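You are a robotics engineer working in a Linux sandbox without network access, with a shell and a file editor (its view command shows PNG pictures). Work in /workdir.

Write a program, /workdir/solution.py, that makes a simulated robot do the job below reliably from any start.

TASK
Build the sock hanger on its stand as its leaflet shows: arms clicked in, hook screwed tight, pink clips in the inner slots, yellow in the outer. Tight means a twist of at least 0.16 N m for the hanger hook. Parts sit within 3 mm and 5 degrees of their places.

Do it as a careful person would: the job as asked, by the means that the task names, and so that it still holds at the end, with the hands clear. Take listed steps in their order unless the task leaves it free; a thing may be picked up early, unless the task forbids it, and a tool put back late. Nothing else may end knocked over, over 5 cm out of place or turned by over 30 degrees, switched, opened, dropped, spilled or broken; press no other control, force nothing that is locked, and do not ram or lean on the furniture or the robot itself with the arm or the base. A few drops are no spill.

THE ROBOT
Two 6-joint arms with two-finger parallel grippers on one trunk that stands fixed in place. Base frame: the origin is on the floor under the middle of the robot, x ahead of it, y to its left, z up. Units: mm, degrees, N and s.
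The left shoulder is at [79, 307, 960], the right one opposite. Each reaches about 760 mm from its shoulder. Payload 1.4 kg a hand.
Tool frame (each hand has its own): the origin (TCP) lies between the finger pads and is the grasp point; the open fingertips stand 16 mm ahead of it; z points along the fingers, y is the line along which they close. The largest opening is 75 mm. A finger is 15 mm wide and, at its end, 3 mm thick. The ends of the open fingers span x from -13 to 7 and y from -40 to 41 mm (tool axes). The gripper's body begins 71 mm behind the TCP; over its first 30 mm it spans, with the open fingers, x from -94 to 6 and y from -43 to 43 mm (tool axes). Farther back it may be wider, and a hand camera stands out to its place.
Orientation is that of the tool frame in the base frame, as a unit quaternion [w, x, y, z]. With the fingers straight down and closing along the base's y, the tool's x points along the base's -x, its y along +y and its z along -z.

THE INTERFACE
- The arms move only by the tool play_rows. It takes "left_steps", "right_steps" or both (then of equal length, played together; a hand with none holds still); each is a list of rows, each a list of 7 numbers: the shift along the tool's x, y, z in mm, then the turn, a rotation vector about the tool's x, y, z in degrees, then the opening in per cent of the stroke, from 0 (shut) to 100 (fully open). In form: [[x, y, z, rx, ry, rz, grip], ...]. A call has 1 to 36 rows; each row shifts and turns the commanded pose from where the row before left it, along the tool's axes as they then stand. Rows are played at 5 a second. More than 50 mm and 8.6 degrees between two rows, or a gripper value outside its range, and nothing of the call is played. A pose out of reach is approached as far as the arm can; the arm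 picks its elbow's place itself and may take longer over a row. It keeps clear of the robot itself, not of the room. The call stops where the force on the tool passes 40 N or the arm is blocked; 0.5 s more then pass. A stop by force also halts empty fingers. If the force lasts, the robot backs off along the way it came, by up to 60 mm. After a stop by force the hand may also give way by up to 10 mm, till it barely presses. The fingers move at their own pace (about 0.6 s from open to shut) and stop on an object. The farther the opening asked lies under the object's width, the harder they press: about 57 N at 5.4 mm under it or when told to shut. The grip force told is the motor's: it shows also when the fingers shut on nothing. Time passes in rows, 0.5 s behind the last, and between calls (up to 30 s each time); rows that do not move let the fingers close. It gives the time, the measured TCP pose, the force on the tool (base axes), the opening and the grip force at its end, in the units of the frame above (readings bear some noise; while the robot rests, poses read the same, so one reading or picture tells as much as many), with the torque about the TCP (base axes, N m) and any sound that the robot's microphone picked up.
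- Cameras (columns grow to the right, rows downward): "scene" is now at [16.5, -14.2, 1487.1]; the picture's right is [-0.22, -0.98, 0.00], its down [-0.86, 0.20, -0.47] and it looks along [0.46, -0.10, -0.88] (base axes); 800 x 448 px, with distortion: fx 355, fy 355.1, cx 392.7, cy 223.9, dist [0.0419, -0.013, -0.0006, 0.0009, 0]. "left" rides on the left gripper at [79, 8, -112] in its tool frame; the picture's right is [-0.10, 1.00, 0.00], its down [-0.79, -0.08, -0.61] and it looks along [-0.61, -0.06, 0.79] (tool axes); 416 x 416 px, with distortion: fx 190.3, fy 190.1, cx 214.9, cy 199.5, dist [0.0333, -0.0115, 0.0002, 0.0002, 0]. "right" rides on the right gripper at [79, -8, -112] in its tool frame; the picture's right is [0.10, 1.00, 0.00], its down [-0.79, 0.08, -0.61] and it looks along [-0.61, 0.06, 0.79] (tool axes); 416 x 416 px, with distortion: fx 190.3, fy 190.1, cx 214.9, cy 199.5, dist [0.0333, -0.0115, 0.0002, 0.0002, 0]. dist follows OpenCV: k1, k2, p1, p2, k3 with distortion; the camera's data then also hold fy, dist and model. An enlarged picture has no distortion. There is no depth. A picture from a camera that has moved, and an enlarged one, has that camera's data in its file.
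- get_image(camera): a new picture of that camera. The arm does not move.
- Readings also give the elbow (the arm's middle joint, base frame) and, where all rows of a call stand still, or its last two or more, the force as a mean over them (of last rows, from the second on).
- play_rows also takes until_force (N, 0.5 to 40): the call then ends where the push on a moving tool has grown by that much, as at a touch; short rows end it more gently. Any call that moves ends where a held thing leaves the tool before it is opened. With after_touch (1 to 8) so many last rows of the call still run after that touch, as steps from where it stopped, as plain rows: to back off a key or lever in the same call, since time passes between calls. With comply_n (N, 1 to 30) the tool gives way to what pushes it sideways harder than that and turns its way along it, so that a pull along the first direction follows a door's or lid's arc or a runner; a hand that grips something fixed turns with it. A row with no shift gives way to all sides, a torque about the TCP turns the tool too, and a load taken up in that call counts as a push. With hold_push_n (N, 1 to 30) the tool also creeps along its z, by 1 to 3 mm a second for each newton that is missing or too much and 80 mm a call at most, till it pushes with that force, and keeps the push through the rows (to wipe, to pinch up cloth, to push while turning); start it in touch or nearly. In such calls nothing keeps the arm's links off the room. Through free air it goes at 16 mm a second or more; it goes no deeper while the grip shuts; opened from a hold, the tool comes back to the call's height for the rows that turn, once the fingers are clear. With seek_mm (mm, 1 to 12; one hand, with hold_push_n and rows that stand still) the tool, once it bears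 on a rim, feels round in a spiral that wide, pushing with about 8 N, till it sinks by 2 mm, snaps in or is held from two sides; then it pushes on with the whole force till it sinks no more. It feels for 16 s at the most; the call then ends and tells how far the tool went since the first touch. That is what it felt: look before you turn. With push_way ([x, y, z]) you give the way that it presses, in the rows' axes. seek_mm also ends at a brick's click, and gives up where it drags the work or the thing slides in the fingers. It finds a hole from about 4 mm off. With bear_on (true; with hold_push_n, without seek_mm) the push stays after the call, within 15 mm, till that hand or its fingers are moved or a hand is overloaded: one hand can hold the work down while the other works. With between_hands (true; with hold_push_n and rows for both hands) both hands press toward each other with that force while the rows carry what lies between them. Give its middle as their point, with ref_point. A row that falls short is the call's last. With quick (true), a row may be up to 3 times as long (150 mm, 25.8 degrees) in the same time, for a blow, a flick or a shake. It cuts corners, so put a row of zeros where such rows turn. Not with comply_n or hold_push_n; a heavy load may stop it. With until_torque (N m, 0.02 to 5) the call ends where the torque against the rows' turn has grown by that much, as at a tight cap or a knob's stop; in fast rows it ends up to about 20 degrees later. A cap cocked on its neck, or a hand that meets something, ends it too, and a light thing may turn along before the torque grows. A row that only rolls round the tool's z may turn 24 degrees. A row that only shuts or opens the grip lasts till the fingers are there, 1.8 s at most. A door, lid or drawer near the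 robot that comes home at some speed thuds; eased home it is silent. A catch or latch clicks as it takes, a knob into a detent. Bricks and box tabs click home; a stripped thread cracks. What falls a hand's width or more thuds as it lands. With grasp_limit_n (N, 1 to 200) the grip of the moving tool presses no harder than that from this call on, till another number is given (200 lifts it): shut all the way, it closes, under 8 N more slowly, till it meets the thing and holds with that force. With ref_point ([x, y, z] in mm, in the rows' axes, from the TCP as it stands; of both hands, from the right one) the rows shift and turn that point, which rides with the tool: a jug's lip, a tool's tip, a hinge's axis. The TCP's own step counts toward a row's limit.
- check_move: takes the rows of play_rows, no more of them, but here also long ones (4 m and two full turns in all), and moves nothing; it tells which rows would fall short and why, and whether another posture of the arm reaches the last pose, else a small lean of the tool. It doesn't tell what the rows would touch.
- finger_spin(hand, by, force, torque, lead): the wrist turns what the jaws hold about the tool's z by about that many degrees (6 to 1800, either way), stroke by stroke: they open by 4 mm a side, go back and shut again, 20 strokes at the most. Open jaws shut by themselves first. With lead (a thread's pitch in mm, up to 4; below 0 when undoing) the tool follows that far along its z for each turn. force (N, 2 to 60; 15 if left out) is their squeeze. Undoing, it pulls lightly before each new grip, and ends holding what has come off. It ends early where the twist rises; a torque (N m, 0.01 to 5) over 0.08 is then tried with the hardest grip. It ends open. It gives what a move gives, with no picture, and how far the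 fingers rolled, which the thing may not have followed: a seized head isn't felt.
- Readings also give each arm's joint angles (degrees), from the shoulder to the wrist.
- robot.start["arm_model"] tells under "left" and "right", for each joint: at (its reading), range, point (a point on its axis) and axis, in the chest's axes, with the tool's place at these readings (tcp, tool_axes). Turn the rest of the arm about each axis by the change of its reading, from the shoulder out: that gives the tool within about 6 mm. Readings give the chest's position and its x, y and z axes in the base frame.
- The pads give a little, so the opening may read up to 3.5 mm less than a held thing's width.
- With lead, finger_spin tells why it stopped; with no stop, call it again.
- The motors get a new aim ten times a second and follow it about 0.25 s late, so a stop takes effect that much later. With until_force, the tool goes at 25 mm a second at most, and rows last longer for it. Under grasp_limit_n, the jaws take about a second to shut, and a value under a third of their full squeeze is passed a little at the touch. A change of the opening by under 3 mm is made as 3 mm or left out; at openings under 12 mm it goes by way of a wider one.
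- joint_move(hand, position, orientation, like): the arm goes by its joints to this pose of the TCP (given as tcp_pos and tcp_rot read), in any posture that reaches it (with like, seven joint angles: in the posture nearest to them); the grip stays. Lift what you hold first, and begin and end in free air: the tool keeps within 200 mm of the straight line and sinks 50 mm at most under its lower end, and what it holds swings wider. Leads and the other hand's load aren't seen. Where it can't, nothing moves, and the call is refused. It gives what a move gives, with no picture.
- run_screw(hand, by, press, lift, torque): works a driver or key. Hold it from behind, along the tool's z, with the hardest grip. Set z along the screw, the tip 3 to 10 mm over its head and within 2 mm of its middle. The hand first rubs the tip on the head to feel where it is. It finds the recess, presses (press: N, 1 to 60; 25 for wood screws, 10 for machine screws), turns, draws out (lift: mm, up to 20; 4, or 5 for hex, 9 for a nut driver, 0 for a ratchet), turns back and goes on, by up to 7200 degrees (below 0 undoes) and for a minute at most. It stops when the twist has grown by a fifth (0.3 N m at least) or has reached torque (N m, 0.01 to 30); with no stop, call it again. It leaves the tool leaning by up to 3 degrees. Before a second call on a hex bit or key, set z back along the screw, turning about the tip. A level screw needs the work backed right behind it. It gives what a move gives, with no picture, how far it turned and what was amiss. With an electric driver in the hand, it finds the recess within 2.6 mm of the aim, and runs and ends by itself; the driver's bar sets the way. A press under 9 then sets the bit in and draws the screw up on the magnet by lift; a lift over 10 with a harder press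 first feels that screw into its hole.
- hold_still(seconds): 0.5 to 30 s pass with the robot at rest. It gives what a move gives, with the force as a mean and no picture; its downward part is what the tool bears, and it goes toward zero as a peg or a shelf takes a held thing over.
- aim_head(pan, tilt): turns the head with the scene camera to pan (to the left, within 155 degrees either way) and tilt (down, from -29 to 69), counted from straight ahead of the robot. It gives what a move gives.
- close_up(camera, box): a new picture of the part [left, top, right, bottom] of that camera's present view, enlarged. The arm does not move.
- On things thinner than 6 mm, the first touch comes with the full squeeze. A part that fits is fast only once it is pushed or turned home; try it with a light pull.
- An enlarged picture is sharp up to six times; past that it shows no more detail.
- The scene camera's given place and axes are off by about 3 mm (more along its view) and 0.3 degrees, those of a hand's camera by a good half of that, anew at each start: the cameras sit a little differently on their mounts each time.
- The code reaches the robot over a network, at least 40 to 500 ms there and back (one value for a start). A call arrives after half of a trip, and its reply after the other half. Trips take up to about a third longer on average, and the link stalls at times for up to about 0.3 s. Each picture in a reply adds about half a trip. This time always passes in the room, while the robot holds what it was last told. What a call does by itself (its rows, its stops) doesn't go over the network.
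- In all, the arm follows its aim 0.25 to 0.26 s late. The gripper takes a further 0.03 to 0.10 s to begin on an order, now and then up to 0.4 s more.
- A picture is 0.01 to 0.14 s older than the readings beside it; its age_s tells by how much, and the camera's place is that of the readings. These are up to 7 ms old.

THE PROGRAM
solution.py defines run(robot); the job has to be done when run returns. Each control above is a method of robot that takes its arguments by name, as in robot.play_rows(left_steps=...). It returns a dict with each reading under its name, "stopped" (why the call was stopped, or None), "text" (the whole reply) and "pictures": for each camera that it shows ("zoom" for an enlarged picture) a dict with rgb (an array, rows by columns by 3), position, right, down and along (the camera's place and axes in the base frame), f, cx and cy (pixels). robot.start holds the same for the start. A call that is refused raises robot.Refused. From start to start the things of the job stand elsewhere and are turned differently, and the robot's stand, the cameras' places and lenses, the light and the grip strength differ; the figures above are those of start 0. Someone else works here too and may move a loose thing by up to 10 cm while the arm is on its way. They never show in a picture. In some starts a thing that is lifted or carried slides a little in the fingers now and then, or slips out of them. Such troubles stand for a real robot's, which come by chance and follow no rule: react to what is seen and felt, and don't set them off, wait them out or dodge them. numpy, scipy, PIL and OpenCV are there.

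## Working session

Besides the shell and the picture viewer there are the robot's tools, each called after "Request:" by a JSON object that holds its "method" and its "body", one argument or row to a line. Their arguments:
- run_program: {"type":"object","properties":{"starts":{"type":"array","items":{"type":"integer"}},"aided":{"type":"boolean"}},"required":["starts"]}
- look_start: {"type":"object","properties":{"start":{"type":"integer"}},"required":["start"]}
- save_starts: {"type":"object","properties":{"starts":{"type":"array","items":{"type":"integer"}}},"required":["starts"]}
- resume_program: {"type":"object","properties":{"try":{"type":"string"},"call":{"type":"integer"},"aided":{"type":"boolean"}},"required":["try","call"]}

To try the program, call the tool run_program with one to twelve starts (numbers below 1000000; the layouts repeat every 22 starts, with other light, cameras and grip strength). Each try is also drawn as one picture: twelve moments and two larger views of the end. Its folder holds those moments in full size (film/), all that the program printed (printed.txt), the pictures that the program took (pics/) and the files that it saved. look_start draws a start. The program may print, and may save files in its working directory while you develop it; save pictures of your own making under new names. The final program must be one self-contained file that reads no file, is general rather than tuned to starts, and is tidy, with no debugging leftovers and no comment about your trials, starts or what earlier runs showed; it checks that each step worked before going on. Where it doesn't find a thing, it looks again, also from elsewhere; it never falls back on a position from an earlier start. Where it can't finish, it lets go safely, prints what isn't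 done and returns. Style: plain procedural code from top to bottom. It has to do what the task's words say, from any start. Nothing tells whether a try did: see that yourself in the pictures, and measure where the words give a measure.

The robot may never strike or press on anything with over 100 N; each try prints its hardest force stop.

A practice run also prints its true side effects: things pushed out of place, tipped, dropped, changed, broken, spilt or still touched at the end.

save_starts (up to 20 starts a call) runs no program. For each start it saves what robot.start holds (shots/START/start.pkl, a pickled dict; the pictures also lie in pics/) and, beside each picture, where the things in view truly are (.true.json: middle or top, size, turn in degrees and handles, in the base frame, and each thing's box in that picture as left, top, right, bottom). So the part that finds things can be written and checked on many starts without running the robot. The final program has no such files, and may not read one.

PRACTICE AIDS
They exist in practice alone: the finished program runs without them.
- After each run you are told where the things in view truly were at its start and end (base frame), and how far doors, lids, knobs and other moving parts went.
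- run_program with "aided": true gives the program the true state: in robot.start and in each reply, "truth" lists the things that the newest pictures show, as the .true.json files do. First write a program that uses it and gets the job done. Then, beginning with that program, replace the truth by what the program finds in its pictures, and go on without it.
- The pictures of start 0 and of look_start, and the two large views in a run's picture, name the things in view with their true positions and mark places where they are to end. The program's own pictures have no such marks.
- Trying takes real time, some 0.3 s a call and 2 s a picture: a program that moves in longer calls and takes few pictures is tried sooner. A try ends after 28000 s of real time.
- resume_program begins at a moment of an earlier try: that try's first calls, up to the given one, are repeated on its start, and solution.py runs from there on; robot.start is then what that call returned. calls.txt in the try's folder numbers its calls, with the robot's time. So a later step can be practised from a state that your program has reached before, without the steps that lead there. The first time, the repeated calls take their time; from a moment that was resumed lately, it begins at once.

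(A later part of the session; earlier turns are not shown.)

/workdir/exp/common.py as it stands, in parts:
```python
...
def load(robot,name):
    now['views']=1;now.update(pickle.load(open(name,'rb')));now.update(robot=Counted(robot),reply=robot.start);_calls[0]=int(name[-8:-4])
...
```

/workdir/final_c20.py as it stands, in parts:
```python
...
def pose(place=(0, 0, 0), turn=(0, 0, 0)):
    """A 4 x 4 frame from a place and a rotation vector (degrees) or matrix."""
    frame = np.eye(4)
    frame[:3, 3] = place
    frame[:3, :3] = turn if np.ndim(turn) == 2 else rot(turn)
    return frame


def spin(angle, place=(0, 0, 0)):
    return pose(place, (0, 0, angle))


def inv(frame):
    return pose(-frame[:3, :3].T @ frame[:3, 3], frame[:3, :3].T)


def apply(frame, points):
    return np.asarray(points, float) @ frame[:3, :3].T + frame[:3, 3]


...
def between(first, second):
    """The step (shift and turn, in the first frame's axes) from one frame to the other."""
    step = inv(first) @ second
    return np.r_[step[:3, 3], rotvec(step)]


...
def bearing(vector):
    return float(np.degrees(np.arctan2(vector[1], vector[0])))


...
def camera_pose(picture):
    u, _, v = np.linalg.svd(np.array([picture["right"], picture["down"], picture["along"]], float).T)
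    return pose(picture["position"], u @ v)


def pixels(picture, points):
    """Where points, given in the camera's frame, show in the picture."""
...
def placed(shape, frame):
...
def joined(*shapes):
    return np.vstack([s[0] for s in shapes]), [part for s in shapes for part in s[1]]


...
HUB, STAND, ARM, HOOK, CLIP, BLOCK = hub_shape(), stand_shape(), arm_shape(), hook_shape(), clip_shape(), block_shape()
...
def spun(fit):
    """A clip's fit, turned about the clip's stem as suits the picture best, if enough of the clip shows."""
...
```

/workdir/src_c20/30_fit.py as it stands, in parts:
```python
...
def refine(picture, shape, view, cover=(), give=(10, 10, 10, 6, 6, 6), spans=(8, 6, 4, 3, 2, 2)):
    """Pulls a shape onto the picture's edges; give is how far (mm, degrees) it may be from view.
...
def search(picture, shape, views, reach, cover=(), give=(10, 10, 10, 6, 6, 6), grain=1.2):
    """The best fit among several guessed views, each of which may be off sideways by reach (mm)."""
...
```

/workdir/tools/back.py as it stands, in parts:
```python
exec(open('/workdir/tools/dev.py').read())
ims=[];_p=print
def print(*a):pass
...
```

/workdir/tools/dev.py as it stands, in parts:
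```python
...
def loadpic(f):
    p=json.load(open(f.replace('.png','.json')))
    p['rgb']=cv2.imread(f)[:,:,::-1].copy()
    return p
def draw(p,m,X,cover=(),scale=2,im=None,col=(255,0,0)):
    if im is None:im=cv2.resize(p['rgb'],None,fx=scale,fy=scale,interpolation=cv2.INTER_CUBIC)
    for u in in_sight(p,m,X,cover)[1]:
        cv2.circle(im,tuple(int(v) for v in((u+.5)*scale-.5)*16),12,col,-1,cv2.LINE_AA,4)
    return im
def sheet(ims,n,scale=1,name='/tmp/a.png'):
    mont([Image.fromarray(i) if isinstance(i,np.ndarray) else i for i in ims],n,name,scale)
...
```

```bash
cd /workdir; d=runs/066_start185; ls $d; ls $d/pics | wc -l; ls $d/pics | grep png | tail -5; cat $d/printed.txt; head -3 $d/calls.txt; sed -n '/^def spun/,/^def held_solids/p;/^def pick/,/^def lay_down/p;/^def find(/,/^def grips_part/p' src/75_carry.py; sed -n '/^def choose/,/^def clearing_move/p' src/70_plan.py; cat tools/mont.py
```

```text
calls.txt
film
film.png
pics
printed.txt
solution.py
830
988_zoom.png
989_zoom.png
992_zoom.png
993_zoom.png
997_zoom.png
Setback: the hand's camera does not make out an arm's slot
Setback: the yellow part is not where it was seen
Setback: the part sits so in the fingers that the hand cannot bring it to its place
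The sock hanger is built.
1 3.2 s play_rows
2 3.4 s close_up
3 5.7 s play_rows
def find(hand, thing, frame, reach):
    """Where the hand's camera sees a thing that should be within reach (mm) of a frame."""
    kind, upright = thing["kind"], thing["site"] in ("hole", "slot")
    pivot = apply(frame, KIT[kind]["spot"])
    turns = (0,) if reach < 5 or upright else (0, -4, 4) if kind == "arm" and abs(frame[2, 0]) < 0.9 else (0, -10, 10)
    guesses = perches(frame, thing) if thing["site"] == "slot" else [swung(frame, pivot, turn) for turn in turns]
    if kind == "hook" and lean(frame) > 45 and reach > 5:
        guesses += [frame @ spin(turn) for turn in (-15, 15)]
    if thing["site"] == "hole":
        guesses = [frame @ pose((0, 0, -65), (*tilt, 0)) @ pose((0, 0, 65))
                   for tilt in itertools.product((0, -3, 3), range(-12, 13, 3))]
    fit = sight(hand, KIT[kind]["shape"], guesses, reach, (4, 4, 1, 1.5, 1.5, 0.2) if upright else (4, 4, 3, 2, 2, 4),
                around(hand, frame, thing), focus_of(kind, hand, frame))
    fit = spun(fit) if thing["site"] == "slot" and reach > 5 else fit
    if fit["share"] < (0.55 if reach > 5 else 0.45) or kind in SLOT_RADIUS and colour_of(fit) != kind:
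        now["missed"].append(frame[:3, 3])
        raise Trouble("the %s part is not where it was seen" % kind)
    return fit["frame"]


def grips_part(hand, thick):
def spun(fit):
    """A clip's fit, turned about the clip's stem as suits the picture best, if enough of the clip shows."""
    if fit["count"] < 200:
        return fit
    turns = np.r_[-90:-30:6, -30:30:2, 30:90:6]
    fits = [refine(fit["picture"], CLIP, fit["view"] @ spin(turn), fit["cover"], (2, 2, 2, 2, 2, 0.1), (4, 3, 2, 2))
            for turn in turns]
    near = np.exp(-wrap(turns[:, None] - turns, 180) ** 2 / 8)
    i = (near @ [other["share"] for other in fits] / near.sum(1) - abs(turns) / 1000).argmax()
    return dict(fit, **fits[i], frame=fit["frame"] @ inv(fit["view"]) @ fits[i]["view"]) if turns[i] else fit


def in_hand():
    """Sees anew how the held part sits in the fingers, unless it is hidden. If it seems to have slid, the search is wider."""
    hand, kind, held, thick = (now["holding"][key] for key in ("hand", "kind", "held", "thick"))
    if not grips_part(hand, thick):
        raise Trouble("the %s part has slipped" % kind)
    pad, clip, fits = where(hand) @ pose((0, 0, 12)), kind in SLOT_RADIUS, []
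    give = np.array([1, 1, 1, 1, 1, 0.1 if clip else 1.5])
    slides = [(0, turn, 0) for turn in range(-27, 28, 3)]
    slides += [held[:3, :3] @ KIT[kind]["long"] * turn for turn in range(-90, 91, 9) if thick == ODD_THICK]
    for turns, reach in (([(0, 0, 0)], 3), (slides, 7)):
        guesses = [pad @ pose(turn=turn) @ pose((0, 0, -12)) @ held for turn in turns]
        fit = sight(hand, KIT[kind]["shape"], guesses, reach, give * (1 + reach / 4), around(hand, where(hand) @ held),
                    focus_of(kind, hand, where(hand) @ held))
        fits.append(spun(fit) if clip else fit)
        if fits[0]["count"] < (120 if clip else 55):
            return
        if fits[0]["share"] > 0.7:
            break
    doubt = 0.08 + min(25, size(between(fits[0]["frame"], fits[-1]["frame"])[3:])) / 200
    fit = fits[-1] if fits[-1]["share"] > fits[0]["share"] + doubt else fits[0]
    print("   held", kind, round(fit["share"], 2), fit["count"], between(where(hand) @ held, fit["frame"]))  #dbg
    if fit["share"] < 0.45:
        raise Trouble("the %s part is not seen in the fingers" % kind)
    now["holding"]["held"] = inv(where(hand)) @ fit["frame"]


def held_solids():
def pick(thing, hand, grip, width, thick):
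    """Takes a thing, guided by the hand's camera, and lifts it clear. Tells whether the grip suited the thing as it was seen."""
    kind, frame = thing["kind"], frame_of(thing)
    approach(hand, within_reach(hand, [backed(frame @ grip, height) for height in (35, 28, 20)]), width)
    frame = find(hand, thing, frame, 12)
    turn = between(frame_of(thing), frame)[5]
    if thing["site"] == "slot" and abs(turn) > 8:
        print("   turned", turn)  #dbg
        thing["local"] = thing["local"] @ spin(turn)
        return False
    for height in (12, 0):
        level = apply(frame, KIT[kind]["bulk"])[:, 2].min() if thing["site"] == "table" else TABLE
        tool = over_table(frame @ grip, width, level)
        if reserve(hand, tool) < -4:
            thing["frame"] = frame
            return False
        if not move(hand, backed(tool, height), pace=10):
            raise Trouble("the fingers met something beside the %s part" % kind)
        frame = find(hand, thing, frame, 3) if height else frame
    settle(hand, tool, 0.8)
    set_width(hand, 0)
    shift = way_out(thing, reliefs(thing))
    steps = [raised(tool, 20), raised(tool, 40)] if shift is None else [raised(tool, shift[2]), pose(shift) @ tool]
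    if not (grips_part(hand, thick) and all(move(hand, step, pace=8, rest=0) for step in steps)):
        raise Trouble("the fingers did not get the %s part" % kind)
    now["things"] = [it for it in now["things"] if it is not thing]
    grip = inv(frame) @ tool
    now["holding"] = dict(hand=hand, kind=kind, held=inv(squared(kind, grip) if thick == ODD_THICK else grip), thick=thick)
    if thing["site"] == "slot":
        out_of_slot(hand, thing)
    in_hand()
    return True


def unload(hand):
    """Eases off until the tool no longer presses down."""
    for _ in range(6):
        if force(hand)[2] < 4:
            break
        play(hand, [np.r_[where(hand)[2, :3] * force(hand)[2] / 4, 0, 0, 0]] * 3)


def release(hand, width, height=35):
    """Opens the fingers and lifts the hand off."""
    set_width(hand, width)
    now["holding"] = None
    move(hand, backed(where(hand), height), pace=12)


def lay_down(hand):
def choose(kind):
    """The next move of a kind of part, if there is one. What an arm of the hanger would shut in is used or put aside before."""
    things = [thing for thing in now["things"] if thing["kind"] == kind]
    if not things:
        raise lost("the next %s part" % kind)
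    coming = arms_to_come()
    urgent = hindered([thing for thing in now["things"] if thing["site"] == "table" and "bound" not in thing], coming)
    fallen = [thing for thing in things if thing.get("fallen") or kind == "arm" and lean(thing["frame"]) > 30]
    moves = routes([thing for thing in things if thing["site"] == "slot"][:1] or things, urgent + fallen)
    if not moves:
        return None
    for name, thing, *rest in moves:
        if not hindered([other for other in urgent if other is not thing], [on_hanger(*name)]):
            return thing, *rest
    for thing in hindered([other for other in urgent if other is not moves[0][1]], [on_hanger(*moves[0][0])]):
        for move_ in routes([thing], aside=coming):
            return move_[1:]
    return moves[0][1:]


def clearing_move(kind):
import sys
from PIL import Image, ImageDraw
def mont(fs,n,name,scale=1.0,label=True):
    ims=[Image.open(f).convert('RGB') if isinstance(f,str) else f for f in fs]
    ims=[im.resize((int(im.width*scale),int(im.height*scale)),Image.LANCZOS) for im in ims]
    w=max(i.width for i in ims);h=max(i.height for i in ims)
    m=Image.new('RGB',(w*n,h*((len(ims)+n-1)//n)))
    for i,im in enumerate(ims):
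        m.paste(im,((i%n)*w,(i//n)*h))
        if label and isinstance(fs[i],str):
            ImageDraw.Draw(m).text(((i%n)*w+3,(i//n)*h+3),'/'.join(fs[i].split('/')[-3:]),fill=(255,0,0))
    m.save(name)
if __name__=='__main__':
    mont(sys.argv[4:],int(sys.argv[2]),sys.argv[1],float(sys.argv[3]))
```

View /workdir/runs/066_start185/film.png

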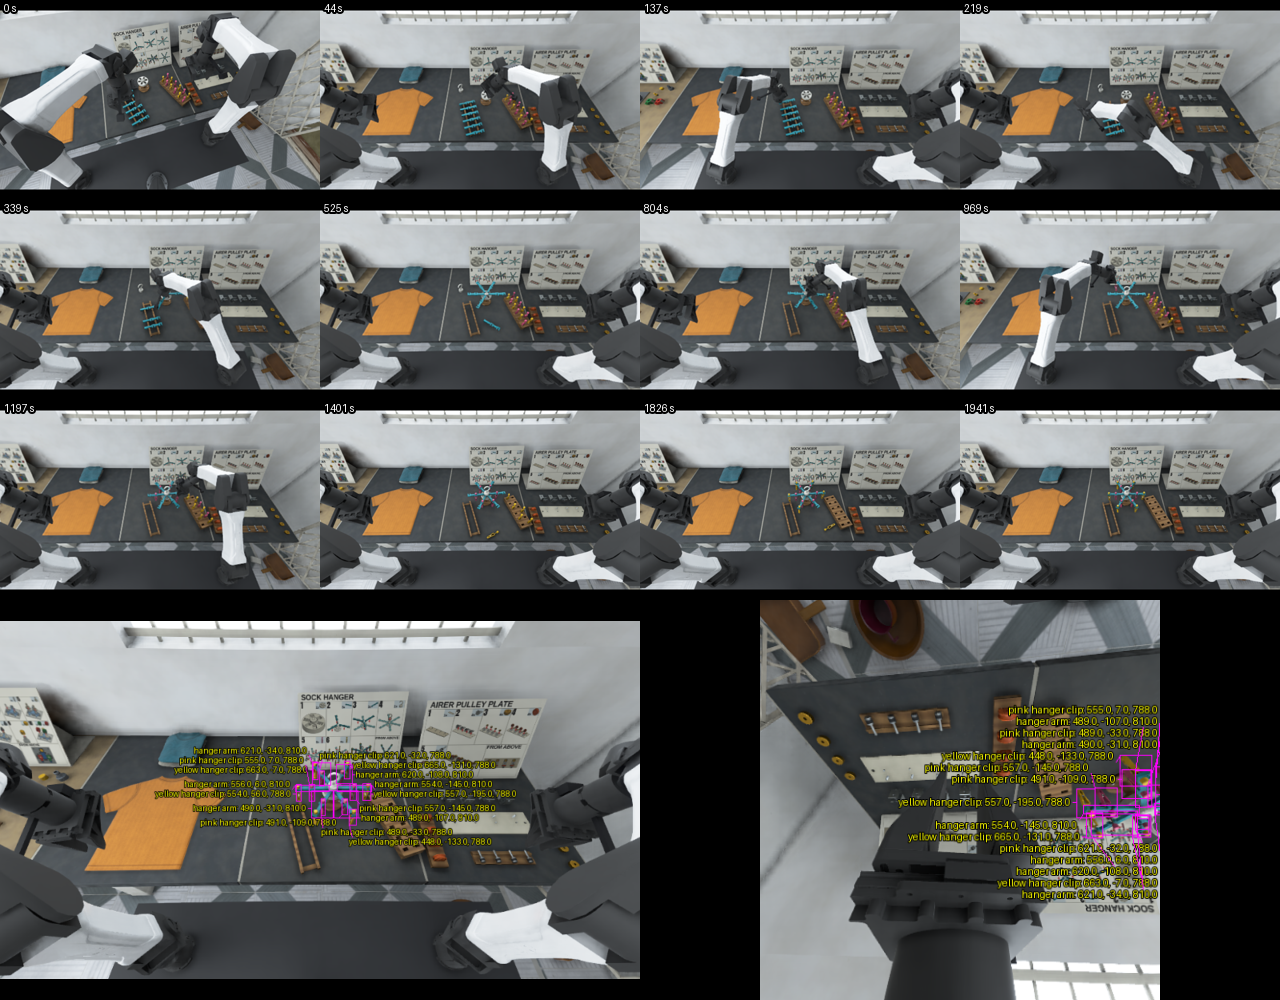

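```bash
cd /workdir; cat > /tmp/z.py <<'EOF'
exec(open('/workdir/tools/dev.py').read())
d='runs/066_start185/pics/'
T={int(l.split()[0]):l.split()[1] for l in open('runs/066_start185/calls.txt')}
fs=sorted(glob.glob(d+'*_zoom.json'),key=lambda f:int(os.path.basename(f).split('_')[0]))
print(json.load(open(fs[0])).keys())
for f in fs:
    p=json.load(open(f));n=int(os.path.basename(f).split('_')[0])
    if n<780:continue
    pos=np.array(p['position']);C=camera_pose(p)
    if pos[2]>1300:continue
    q=apply(inv(C),(663,-7,790))
    u=q[:2]/q[2]*p['f']+(p['cx'],p['cy'])
    if q[2]>0 and q[2]<260 and (u>0).all() and (u<np.array(cv2.imread(f.replace('json','png')).shape[1::-1])).all():print(n,T[n],pos.round(),q.round(),u.round(),round(p['f']))
EOF
python3 /tmp/z.py; sed -n '/^def close_up/,$p' src/40_move.py
```

```text
dict_keys(['position', 'right', 'down', 'along', 'f', 'cx', 'cy', 'age_s'])
847 1490.5 [521.   8. 821.] [ 14. -55. 134.] [267. 201.] 564
848 1490.6 [521.   8. 821.] [ 14. -55. 134.] [331. 141.] 444
849 1493.1 [521.   8. 820.] [ 14. -55. 134.] [305. 150.] 389
927 1618.8 [606. 105. 782.] [ -6. -44. 118.] [204. 235.] 507
928 1622.0 [606. 105. 782.] [ -6. -43. 118.] [332. 108.] 443
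931 1624.2 [593. 102. 786.] [ -5. -48. 121.] [328. 109.] 434
937 1630.7 [574. 120. 787.] [ -5. -59. 144.] [330. 108.] 505
941 1635.3 [576. 119. 806.] [ -7. -75. 134.] [333. 110.] 472
942 1636.6 [576. 119. 806.] [ -7. -75. 134.] [215. 205.] 433
989 1705.7 [437.  10. 940.] [ -85. -134.  221.] [151. 181.] 424
993 1710.4 [437.   9. 864.] [-89. -63. 212.] [155. 236.] 399
997 1718.7 [428.   8. 865.] [-95. -63. 219.] [153. 231.] 427
1002 1724.4 [408.   5. 865.] [-101.  -61.  239.] [141. 221.] 500
1006 1727.4 [411.   5. 885.] [-98. -82. 238.] [142. 250.] 497
def close_up(camera, points, margin=6):
    """An enlarged picture that holds points given in the camera's frame."""
    lens = now["lens"][camera]
    frame = np.array(lens["rgb"].shape[1::-1], float)
    spots = pixels(lens, points[points[:, 2] > 20]).clip(0, frame)
    box = frame * np.clip(np.max((np.ptp(spots, axis=0) + 2 * margin) / frame), 1 / 6, 1)
    corner = np.clip((spots.min(0) + spots.max(0) - box) / 2, 0, frame - box)
    return now["robot"].close_up(camera=camera, box=[int(round(v)) for v in (*corner, *(corner + box))])["pictures"]["zoom"]


def eye_of(camera):
    return now["scene"] if camera == "scene" else where(camera) @ mount(camera)


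def own_fingers(hand):
    return [solid(corners) @ mount(hand) for corners in hand_parts(opening(hand))[:3]]


def sight(camera, shape, guesses, reach, give, cover=(), focus=None):
    """Fits a shape near its guessed frames, off by up to reach (mm); cover lists solids in the base frame."""
    eye = eye_of(camera)
    views = [inv(eye) @ guess for guess in guesses]
    points = np.vstack([apply(view, shape[0][::5, :3] if focus is None else focus) for view in views])
    if np.median(points[:, 2]) < 40:
        return dict(frame=guesses[0], view=views[0], share=0.0, count=0, info=np.zeros((6, 6)))
    picture = close_up(camera, points, 3 + reach * now["lens"][camera]["f"] / np.median(points[:, 2]))
    cover = [part @ eye for part in cover] + (own_fingers(camera) if camera in HANDS else [])
    fit = search(picture, shape, views, reach, cover, give)
    return dict(fit, frame=eye @ fit["view"], picture=picture, cover=cover)
```

```bash
cd /workdir; d=runs/066_start185; sed -n '895,950p' $d/calls.txt | awk '{printf "%s:%s:%s ", $1,$2,substr($4,1,1)}'; echo; python3 tools/mont.py /tmp/a.png 5 0.9 $(for n in $(seq 905 945); do [ -f $d/pics/${n}_zoom.png ] && echo $d/pics/${n}_zoom.png; done)
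```

```text
895:1562.7:c 896:1569.5:p 897:1569.7:c 898:1570.5:c 899:1571.8:p 900:1573.0:p 901:1575.3:p 902:1575.5:c 903:1576.9:c 904:1578.3:p 905:1579.4:p 906:1579.6:c 907:1580.9:p 908:1582.0:p 909:1584.0:p 910:1585.3:p 911:1585.5:c 912:1586.8:p 913:1589.0:p 914:1590.5:p 915:1590.7:c 916:1591.1:c 917:1600.7:p 918:1600.9:c 919:1602.6:p 920:1602.8:c 921:1604.4:p 922:1605.5:p 923:1607.2:p 924:1608.5:p 925:1609.9:p 926:1610.1:c 927:1618.8:p 928:1622.0:p 929:1622.2:c 930:1623.0:c 931:1624.2:p 932:1626.6:p 933:1626.8:c 934:1627.1:c 935:1628.4:p 936:1629.5:p 937:1630.7:p 938:1630.9:c 939:1632.2:p 940:1633.3:p 941:1635.3:p 942:1636.6:p 943:1636.8:c 944:1638.7:p 945:1640.4:p 946:1641.9:p 947:1642.1:c 948:1642.4:c 949:1649.8:p 950:1650.0:c 
```

View /tmp/a.png

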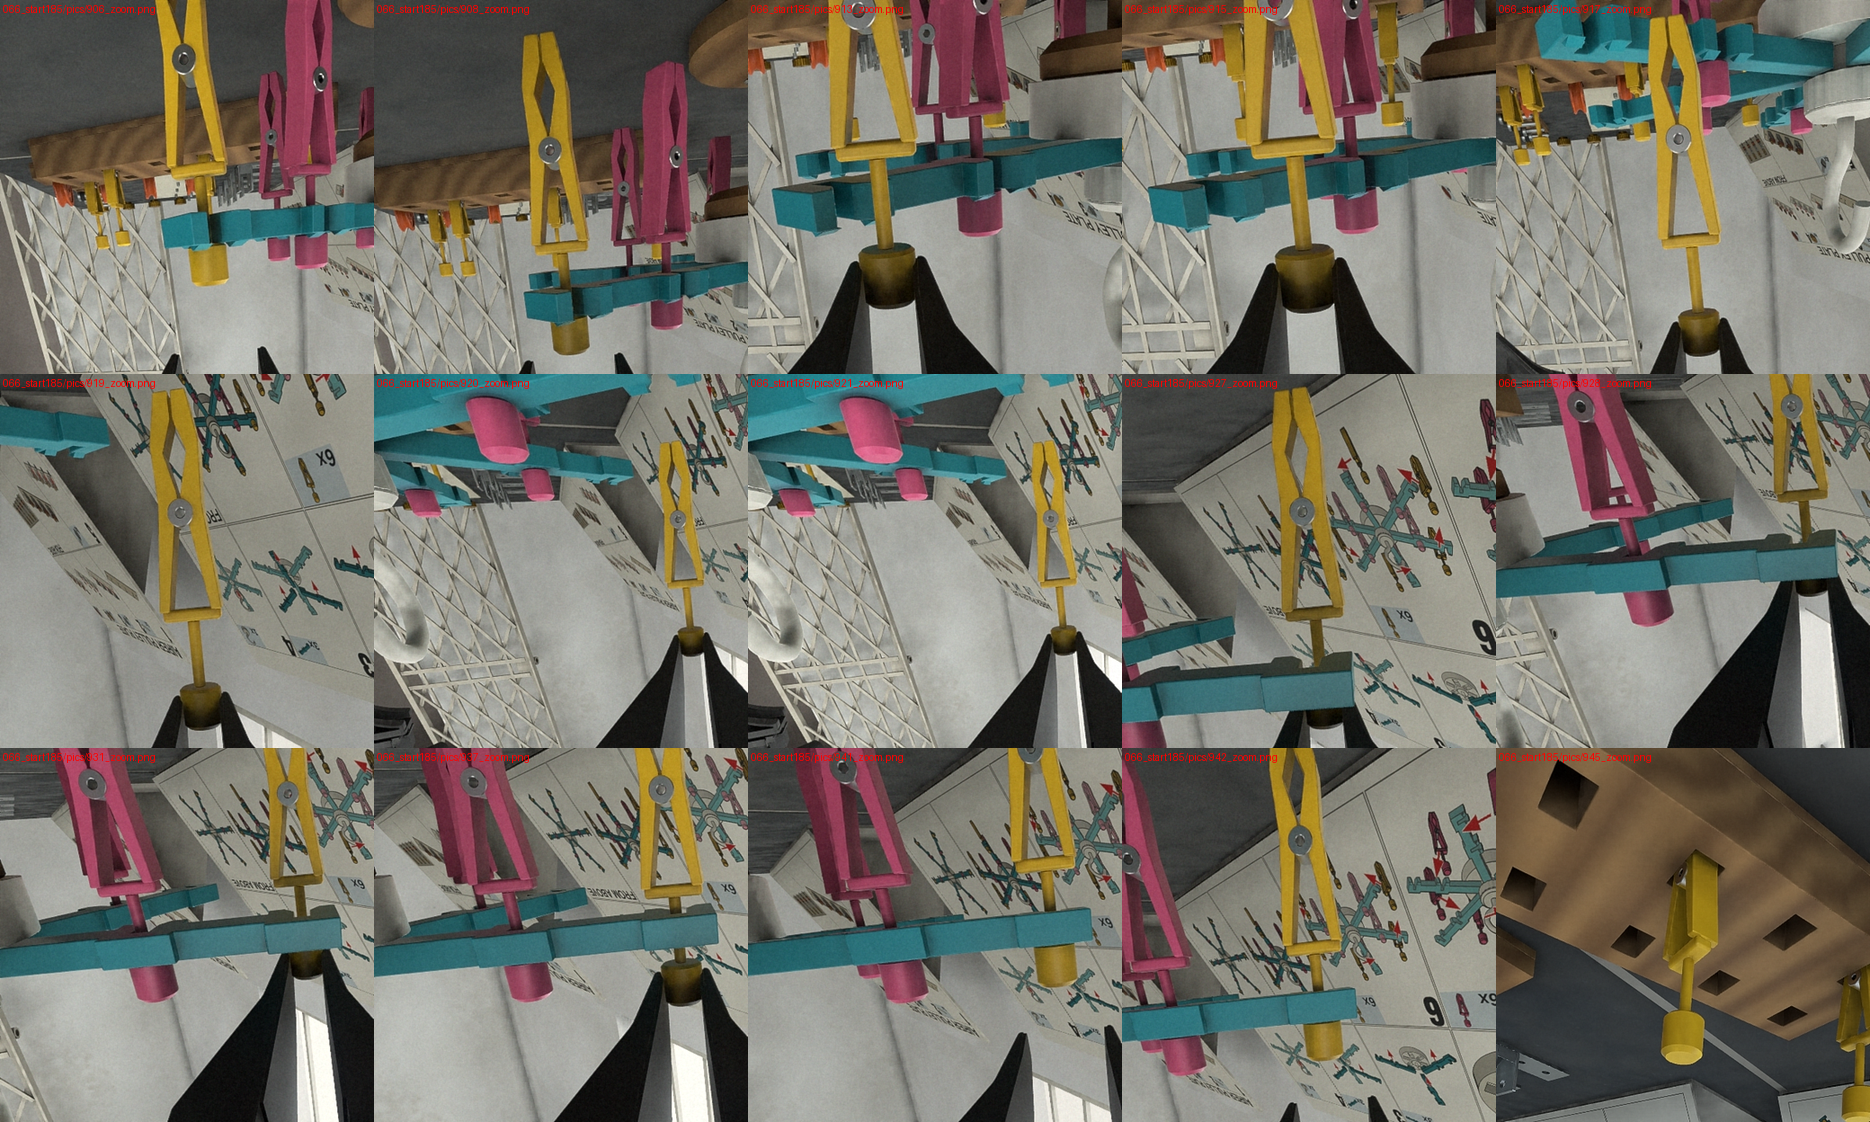

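```bash
cd /workdir; sed -n '/^def in_sight/,$p' src/30_fit.py; cat > /tmp/y.py <<'EOF'
exec(open('/workdir/tools/dev.py').read())
d='runs/066_start185/pics/'
A=spin(30,(555,-70,809.5))
a=loadpic(d+'941_zoom.png');c=loadpic(d+'942_zoom.png');C=camera_pose(a)
best=None
for tl in itertools.product((-4,0,4),repeat=3):
    g=inv(C)@A@pose((100,0,0),tl)@pose((-100,0,0))
    f=search(a,ARM,[g],22,(),(10,10,10,4,4,4))
    if best is None or f['share']>best['share']:best=f
f=refine(a,ARM,best['view'],(),(10,10,10,5,5,5));print(f['share'],f['count'],between(inv(C)@A,f['view']))
V=f['view']@pose((125,0,9));cov=placed(ARM,f['view'])[1]
g=search(c,CLIP,[V],8,cov,(3,3,.3,3,3,2));print(g['share'],g['count'],between(V,g['view']))
print('view dir',bearing(inv(V)[:3,3]),inv(V)[:3,3])
for t in range(-12,17,2):
    h=refine(c,CLIP,g['view']@spin(t-between(V,g['view'])[5]),cov,(2,2,2,2,2,.1),(4,3,2,2));print(t,round(h['share'],3),h['count'],between(V,h['view']))
s=spun(dict(g,picture=c,cover=cov,frame=g['view']));print('spun',between(V,s['view']))
pickle.dump((c,V,g,cov),open('/tmp/y.pkl','wb'))
y=between(V,g['view'])[5]
sheet([draw(a,ARM,f['view'])]+[draw(c,CLIP,refine(c,CLIP,g['view']@spin(t-y),cov,(2,2,2,2,2,.1),(4,3,2,2))['view'],cov,4)[:1100,500:1100] for t in (0,7)],3)
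EOF
python3 /tmp/y.py
```

```text
def in_sight(picture, shape, view, cover=(), border=4):
    """The edge points that should show: their rows, spots and normals in the picture."""
    edges = shape[0]
    eye = inv(view)[:3, 3]
    ways = eye - edges[:, :3]
    ways /= np.linalg.norm(ways, axis=1)[:, None]
    a, b = (ways * edges[:, 6:9]).sum(1), (ways * edges[:, 9:12]).sum(1)
    points = apply(view, edges[:, :3])
    rows = np.flatnonzero(((a * b < 0) | ((edges[:, 12] == 0) & (np.minimum(a, b) > 0.15))) & (points[:, 2] > 20))
    spots = pixels(picture, points[rows])
    rows = rows[((spots > border) & (spots < np.array(picture["rgb"].shape[1::-1]) - border)).all(1)]
    rows = rows[~hidden(edges[rows, :3], eye, shape[1], -0.15)]
    rows = rows[~hidden(points[rows], np.zeros(3), cover, 1.0)]
    spots = pixels(picture, points[rows])
    along = pixels(picture, apply(view, edges[rows, :3] + 0.3 * edges[rows, 3:6])) - spots
    length = np.linalg.norm(along, axis=1)
    plain = length * points[rows, 2] > 0.06 * picture["f"]
    return rows[plain], spots[plain], (along[plain] / length[plain, None])[:, ::-1] * (-1, 1)


def toned(picture):
    """The picture smoothed, with its dark parts lifted."""
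    if "toned" not in picture:
        picture["toned"] = 14 * np.sqrt(cv2.GaussianBlur(picture["rgb"].astype(np.float32), (0, 0), 0.8) + 20)
    return picture["toned"]


def nearest_edges(picture, spots, normals, span):
    """How far along its normal each spot is from an edge of the picture, and that edge's weight."""
    steps = np.arange(-span - 1, span + 1.01, 0.5)
    profile = 0
    for side in (-1.5, 0, 1.5):
        grid = ((spots + side * normals[:, ::-1] * (1, -1))[:, None] + steps[None, :, None] * normals[:, None]).astype(np.float32)
        profile += cv2.remap(toned(picture), grid[..., 0], grid[..., 1], cv2.INTER_LINEAR, borderMode=cv2.BORDER_REPLICATE) / 3
    slope, steps = np.linalg.norm(profile[:, 2:] - profile[:, :-2], axis=2), steps[1:-1]
    peaks = (slope[:, 1:-1] >= slope[:, :-2]) & (slope[:, 1:-1] > slope[:, 2:])
    merit = peaks * np.minimum(slope[:, 1:-1], 18) * np.exp(-(steps[1:-1] / span) ** 2)
    i, j = np.arange(len(spots)), merit.argmax(1) + 1
    a, b, c = slope[i, j - 1], slope[i, j], slope[i, j + 1]
    offsets = steps[j] + np.clip(0.25 * (a - c) / np.minimum(a - 2 * b + c, -1e-6), -0.5, 0.5)
    return offsets, np.clip((b - 2) / 8, 0, 1) * (merit.max(1) > 0)


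def refine(picture, shape, view, cover=(), give=(10, 10, 10, 6, 6, 6), spans=(8, 6, 4, 3, 2, 2)):
    """Pulls a shape onto the picture's edges; give is how far (mm, degrees) it may be from view.

    Returns the new view, the share of its edges found, their count and the fit's information matrix."""
    step, stiffness = np.zeros(6), np.diag(1 / np.array(give, float) ** 2)
    for span in spans:
        rows, spots, normals = in_sight(picture, shape, nudged(view, step), cover)
        if len(rows) < 12:
            return dict(view=view, share=0.0, count=0, info=np.zeros((6, 6)))
        offsets, weights = nearest_edges(picture, spots, normals, span)
        points = shape[0][rows, :3]
        slopes = np.array([((pixels(picture, apply(nudged(view, step + d), points)) - spots) * normals).sum(1) / 0.01
                           for d in np.eye(6) * 0.01]).T
        change, scale = np.zeros(6), max(0.5, span / 4)
        for k in range(8):
            trust = 0.3 * weights / (1 + ((slopes @ change - offsets) / (scale * (3 if k < 2 else 1))) ** 2)
            info = slopes.T @ (slopes * trust[:, None])
            change = np.linalg.solve(info + stiffness, slopes.T @ (trust * offsets) - stiffness @ step)
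        step = step + change
    share = float(np.mean((abs(slopes @ change - offsets) < 1.2) & (weights > 0.15)))
    return dict(view=nudged(view, step), share=share, count=len(rows), info=info)


def edge_maps(picture, shrink):
    """For eight directions, how plainly the shrunk picture has an edge across each."""
    key = ("maps", shrink)
    if key not in picture:
        small = cv2.resize(toned(picture), None, fx=1 / shrink, fy=1 / shrink, interpolation=cv2.INTER_AREA)
        dx, dy = cv2.Sobel(small, cv2.CV_32F, 1, 0) / 4, cv2.Sobel(small, cv2.CV_32F, 0, 1) / 4
        slope = np.array([np.linalg.norm(dx * np.cos(a) + dy * np.sin(a), axis=2) for a in np.arange(8) * np.pi / 8], np.float32)
        plain = np.clip((slope - 2 * np.roll(slope, 4, 0) - 2) / 25, 0, 1)
        picture[key] = np.array([cv2.GaussianBlur(m, (0, 0), 1.0) for m in plain - 0.5 * plain.mean(0)])
    return picture[key]


def slide(picture, shape, view, cover, reach, shrink):
    """The best of all sideways shifts of a view, up to reach pixels: its merit and the shifted view."""
    rows, spots, normals = in_sight(picture, shape, view, cover, -reach / 2)
    if len(rows) < 12:
        return -1.0, view
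    few = np.linspace(0, len(rows) - 1, min(len(rows), 240)).astype(int)
    n = int(reach / shrink) + 1
    maps = np.pad(edge_maps(picture, shrink), ((0, 0), (2 * n + 2,) * 2, (2 * n + 2,) * 2))
    corners = np.round((spots[few] + 0.5) / shrink - 0.5).astype(int) + n + 2
    ways = np.round(np.arctan2(normals[few, 1], normals[few, 0]) * 8 / np.pi).astype(int) % 8
    merit = sum(maps[k, y:y + 2 * n + 1, x:x + 2 * n + 1] for k, (x, y) in zip(ways, corners)) / len(few)
    shift = (np.array(np.unravel_index(merit.argmax(), merit.shape)[::-1]) - n) * shrink
    middle = apply(view, shape[0][rows, :3]).mean(0)
    way = rays(picture, pixels(picture, middle) + shift)[0]
    return float(merit.max() * np.sqrt(len(rows))), pose(unit(way) * size(middle) - middle) @ view


def search(picture, shape, views, reach, cover=(), give=(10, 10, 10, 6, 6, 6), grain=1.2):
    """The best fit among several guessed views, each of which may be off sideways by reach (mm)."""
    scale = picture["f"] / apply(views[0], shape[0][:, :3].mean(0))[2]
    shrink = int(np.clip(round(grain * scale), 1, 8))
    tries = sorted((slide(picture, shape, v, cover, reach * scale, shrink) for v in views), key=lambda t: -t[0])
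    spans = [s for s in (12, 8, 6, 4) if s <= 2 * shrink + 2] + [3, 3, 2, 2]
    fits = [refine(picture, shape, view, cover, give, spans) for _, view in tries[:2 + len(tries) // 8] + [(0, views[0])]]
    return max(fits, key=lambda fit: (fit["share"] - 0.3) * fit["count"])
0.7782258064516129 248 [ 0.46 -2.15  3.3   1.25  2.22  8.42]
0.8652173913043478 230 [-1.01 -0.43  0.6   0.83 -0.51  2.07]
view dir 86.28576999380196 [  8.91 137.26 -14.61]
-12 0.524 227 [ -1.    -0.21   0.62   2.77  -0.16 -11.99]
-10 0.619 223 [-1.01 -0.41  0.67  2.35  0.1  -9.99]
-8 0.722 209 [-1.08 -0.21  0.62  2.64 -0.02 -7.98]
-6 0.807 202 [-0.96 -0.31  0.67  1.91  0.19 -5.99]
-4 0.833 203 [-0.99 -0.52  0.73  0.97  0.09 -3.99]
-2 0.826 213 [-1.04 -0.74  0.79  0.08  0.03 -2.01]
0 0.763 211 [-1.09 -0.68  0.74  1.47 -0.49  0.01]
2 0.9 230 [-1.06 -0.74  0.74  1.23 -0.56  2.01]
4 0.858 232 [-1.05 -0.95  0.77  0.46 -0.52  3.99]
6 0.754 232 [-0.98 -0.86  0.8  -0.4  -0.48  5.98]
8 0.71 245 [-0.94 -0.79  0.73  1.29 -0.95  8.  ]
10 0.684 269 [-0.8  -0.37  0.71  1.76 -1.14  9.99]
12 0.645 273 [-0.72 -0.2   0.69  1.95 -1.31 11.99]
14 0.62 274 [-0.78 -0.44  0.71  2.05 -1.56 13.99]
16 0.573 274 [-0.82 -0.52  0.71  2.09 -1.81 15.99]
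spun [-1.01 -0.43  0.6   0.83 -0.51  2.07]
```

View /tmp/a.png

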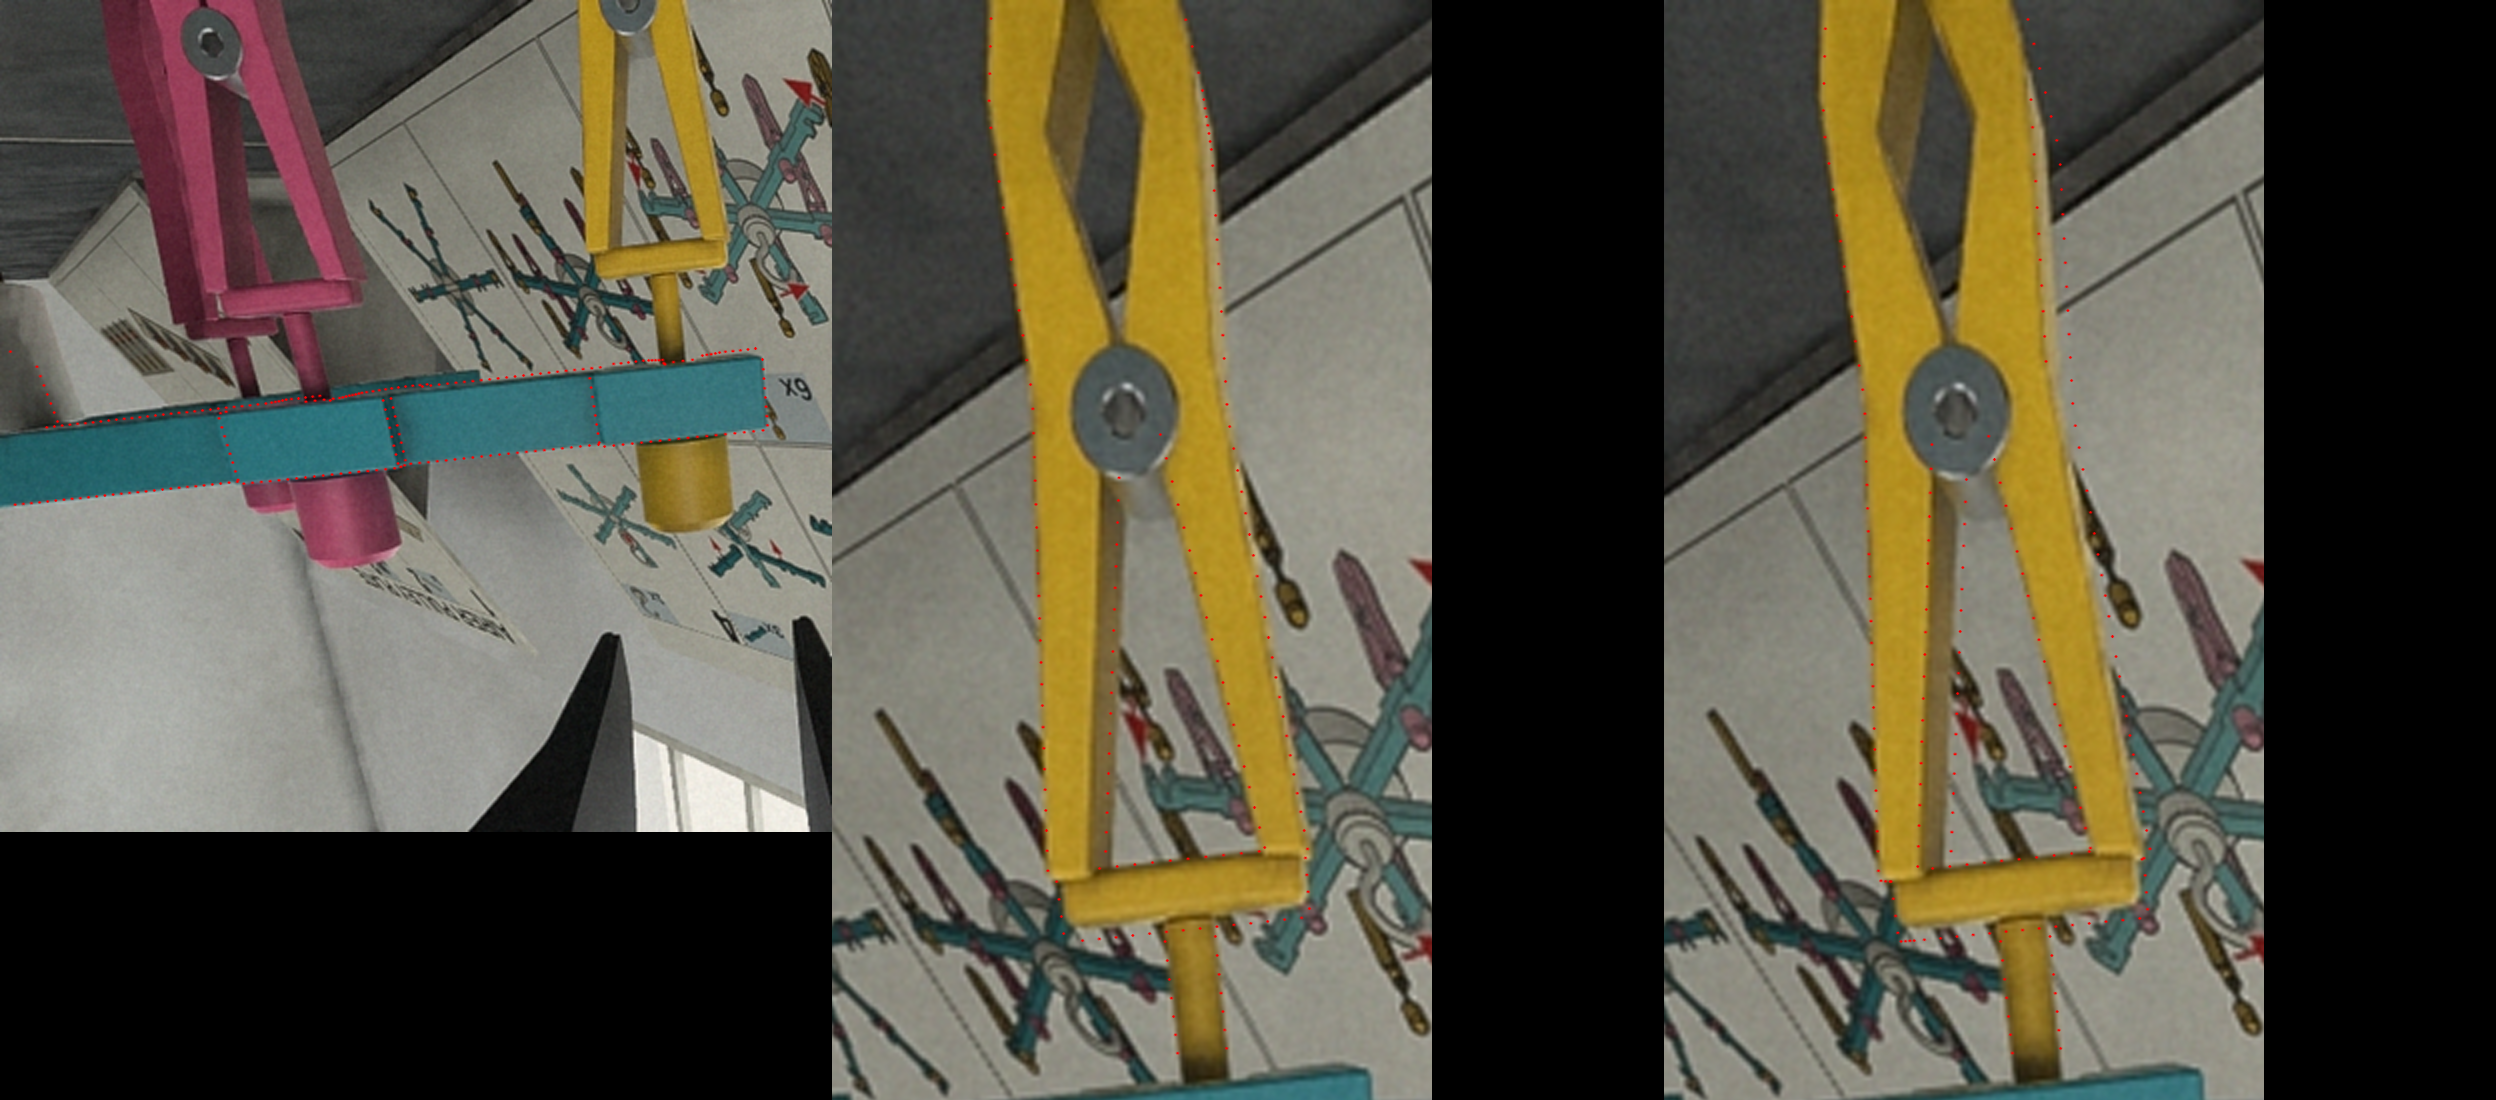

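```bash
cd /workdir; d=runs/066_start185; sed -n '943,1131p' $d/calls.txt | awk '{printf "%s:%d:%s ", $1,$2,substr($4,1,1)}'; echo; python3 - <<'EOF'
exec(open('/workdir/tools/dev.py').read())
d='runs/066_start185/pics/'
fs=sorted(glob.glob(d+'*_zoom.json'),key=lambda f:int(os.path.basename(f).split('_')[0]))
out=[];sc=[]
for f in fs:
    p=json.load(open(f));n=int(os.path.basename(f).split('_')[0])
    if n<943:continue
    pos=np.array(p['position'])
    if pos[2]>1300:
        p=loadpic(f.replace('json','png'));u=pixels(p,apply(inv(camera_pose(p)),(663,-7,785))[None])[0]
        if 20<u[0]<p['rgb'].shape[1]-20 and 20<u[1]<p['rgb'].shape[0]-20:print('scene',n,u.round())
    else:out.append((n,*pos.round().astype(int).tolist()))
print(out)
EOF
```

```text
943:1636:c 944:1638:p 945:1640:p 946:1641:p 947:1642:c 948:1642:c 949:1649:p 950:1650:c 951:1651:p 952:1652:c 953:1653:p 954:1654:p 955:1655:p 956:1656:p 957:1658:p 958:1659:p 959:1661:p 960:1662:p 961:1662:c 962:1669:p 963:1669:c 964:1670:c 965:1671:p 966:1673:p 967:1675:p 968:1675:c 969:1676:c 970:1678:p 971:1679:p 972:1680:p 973:1681:p 974:1681:c 975:1682:p 976:1684:p 977:1685:p 978:1686:p 979:1688:p 980:1689:p 981:1689:c 982:1691:p 983:1692:p 984:1694:p 985:1694:c 986:1694:c 987:1703:p 988:1703:c 989:1705:p 990:1705:c 991:1707:p 992:1708:p 993:1710:p 994:1711:p 995:1713:p 996:1713:c 997:1718:p 998:1718:c 999:1719:c 1000:1721:p 1001:1722:p 1002:1724:p 1003:1724:c 1004:1725:c 1005:1726:p 1006:1727:p 1007:1728:p 1008:1729:p 1009:1730:p 1010:1730:c 1011:1732:p 1012:1734:p 1013:1735:p 1014:1735:c 1015:1737:p 1016:1739:p 1017:1741:p 1018:1741:c 1019:1741:c 1020:1749:p 1021:1749:c 1022:1751:p 1023:1752:p 1024:1759:p 1025:1759:g 1026:1760:c 1027:1760:c 1028:1760:c 1029:1760:c 1030:1761:c 1031:1761:c 1032:1761:c 1033:1762:c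 1034:1762:c 1035:1775:p 1036:1775:c 1037:1777:p 1038:1777:c 1039:1779:p 1040:1780:p 1041:1782:p 1042:1783:p 1043:1783:c 1044:1791:p 1045:1794:p 1046:1794:c 1047:1795:c 1048:1803:p 1049:1809:p 1050:1811:p 1051:1813:p 1052:1815:p 1053:1823:p 1054:1826:p 1055:1826:g 1056:1826:c 1057:1826:c 1058:1827:c 1059:1827:c 1060:1827:c 1061:1828:c 1062:1828:c 1063:1828:c 1064:1829:c 1065:1842:p 1066:1842:c 1067:1844:p 1068:1844:c 1069:1845:p 1070:1847:p 1071:1848:p 1072:1850:p 1073:1850:c 1074:1859:p 1075:1867:p 1076:1869:p 1077:1869:c 1078:1870:c 1079:1871:p 1080:1872:p 1081:1875:p 1082:1875:c 1083:1876:c 1084:1877:p 1085:1878:p 1086:1878:c 1087:1880:p 1088:1881:p 1089:1883:p 1090:1884:p 1091:1884:c 1092:1886:p 1093:1888:p 1094:1889:p 1095:1889:c 1096:1890:c 1097:1892:p 1098:1894:p 1099:1902:p 1100:1904:p 1101:1904:g 1102:1904:c 1103:1904:c 1104:1905:c 1105:1905:c 1106:1905:c 1107:1906:c 1108:1906:c 1109:1906:c 1110:1907:c 1111:1918:p 1112:1919:c 1113:1921:p 1114:1923:p 1115:1923:c 1116:1925:p 1117:1926:p 1118:1928:p 1119:1929:p 1120:1931:p 1121:1938:p 1122:1938:g 1123:1938:c 1124:1939:c 1125:1939:c 1126:1939:c 1127:1940:c 1128:1940:c 1129:1940:c 1130:1941:c 1131:1941:c 
scene 1090 [379. 337.]
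scene 1120 [379. 337.]
scene 1166 [379. 337.]
scene 1187 [379. 337.]
[(945, 359, -171, 876), (947, 360, -172, 853), (954, 362, -175, 886), (956, 516, -166, 941), (957, 516, -166, 941), (961, 516, -165, 866), (962, 516, -165, 866), (965, 525, -156, 869), (970, 532, -138, 870), (974, 534, -137, 889), (975, 534, -137, 890), (977, 238, -422, 876), (979, 245, -422, 856), (985, 242, -423, 883), (988, 437, 11, 940), (989, 437, 10, 940), (992, 437, 9, 864), (993, 437, 9, 864), (997, 428, 8, 865), (1002, 408, 5, 865), (1006, 411, 5, 885), (1007, 411, 5, 885), (1010, 271, -254, 924), (1012, 274, -253, 903), (1021, 275, -253, 931), (1023, 430, -134, 988), (1024, 430, -134, 988), (1028, 433, -132, 910), (1029, 433, -132, 910), (1034, 444, -132, 912), (1041, 463, -131, 912), (1045, 463, -132, 930), (1046, 463, -132, 930), (1048, 477, -335, 916), (1050, 478, -337, 892), (1056, 482, -335, 920), (1058, 477, -121, 978), (1059, 477, -121, 978), (1063, 476, -119, 900), (1064, 476, -119, 900), (1070, 473, -127, 899), (1074, 467, -148, 900), (1079, 466, -149, 918), (1080, 466, -149, 918), (1082, 369, -250, 831), (1097, 373, -312, 839), (1099, 373, -309, 823), (1104, 376, -308, 853), (1107, 388, -44, 1037), (1108, 388, -44, 1037), (1127, 381, -209, 894), (1129, 378, -212, 878), (1134, 376, -214, 907), (1138, 334, -27, 853), (1139, 334, -27, 853), (1143, 329, -31, 780), (1144, 329, -31, 780), (1147, 337, -34, 779), (1152, 352, -48, 782), (1156, 353, -50, 801), (1157, 353, -50, 801), (1173, 370, 28, 947), (1176, 395, 62, 923)]
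```

```bash
cd /workdir; cat > /tmp/y2.py <<'EOF'
exec(open('/workdir/tools/dev.py').read())
d='runs/066_start185/pics/'
H=spin(30,(555,-70,809.5));whole=joined(HUB,*[placed(ARM,spin(60*k)) for k in range(6)])
ims=[]
for n,reach in ((989,25),(993,25),(997,25),(1006,25),(1090,10),(1120,10),(1166,10),(1187,10)):
    p=loadpic(d+'%d_zoom.png'%n);C=camera_pose(p)
    f=search(p,whole,[inv(C)@H@spin(t) for t in range(-8,12,2)],reach,(),(10,10,10,3,3,3));f=refine(p,whole,f['view'],(),(10,10,10,3,3,3))
    V=f['view']@pose((125,0,9));cov=placed(whole,f['view'])[1]+placed(CLIP,f['view']@pose((76,0,9)))[1]
    g=search(p,CLIP,[V],3,cov,(2,2,1,2,2,.1))
    sh=[refine(p,CLIP,g['view']@spin(t),cov,(2,2,2,2,2,.1),(3,2,2))['share'] for t in range(-12,21,2)]
    h=refine(p,CLIP,g['view']@spin(3),cov,(2,2,2,2,2,10),(3,2,2,2))
    print(n,round(f['share'],2),round(between(inv(C)@H,f['view'])[5],1),g['count'],np.round(sh,2),'free',between(V,h['view'])[5].round(1),round(h['share'],2))
    u=pixels(p,apply(V,(0,0,-30))[None])[0].astype(int);im=cv2.copyMakeBorder(p['rgb'],80,80,80,80,0)[u[1]:u[1]+160,u[0]+20:u[0]+140];ims.append(cv2.resize(im,None,fx=4,fy=4,interpolation=cv2.INTER_CUBIC))
sheet(ims,4)
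EOF
python3 /tmp/y2.py
```

```text
989 0.81 4.6 323 [0.64 0.67 0.7  0.73 0.73 0.72 0.73 0.77 0.91 0.9  0.9  0.9  0.82 0.73 0.69 0.67 0.63] free 6.9 0.9
993 0.81 4.7 189 [0.34 0.34 0.35 0.36 0.35 0.35 0.35 0.36 0.36 0.35 0.34 0.36 0.35 0.35 0.35 0.34 0.31] free 9.0 0.36
997 0.82 4.8 221 [0.42 0.41 0.39 0.4  0.41 0.41 0.42 0.42 0.41 0.43 0.44 0.42 0.43 0.37 0.37 0.39 0.36] free 2.4 0.42
1006 0.78 5.1 230 [0.41 0.42 0.49 0.49 0.52 0.54 0.53 0.55 0.55 0.54 0.53 0.55 0.53 0.51 0.47 0.47 0.44] free 5.6 0.54
1090 0.76 5.3 271 [0.8  0.82 0.83 0.83 0.82 0.73 0.77 0.93 0.93 0.94 0.93 0.93 0.93 0.9  0.76 0.75 0.73] free 7.6 0.92
1120 0.77 5.3 271 [0.79 0.81 0.81 0.83 0.82 0.72 0.78 0.94 0.94 0.93 0.93 0.93 0.93 0.91 0.77 0.75 0.73] free 7.6 0.93
1166 0.76 5.9 271 [0.86 0.82 0.84 0.91 0.79 0.76 0.86 0.95 0.96 0.97 0.96 0.96 0.95 0.91 0.78 0.73 0.76] free 7.3 0.95
1187 0.77 0.3 266 [0.81 0.78 0.78 0.77 0.81 0.8  0.89 0.95 0.96 0.95 0.95 0.95 0.94 0.9  0.76 0.76 0.77] free 7.3 0.95
```

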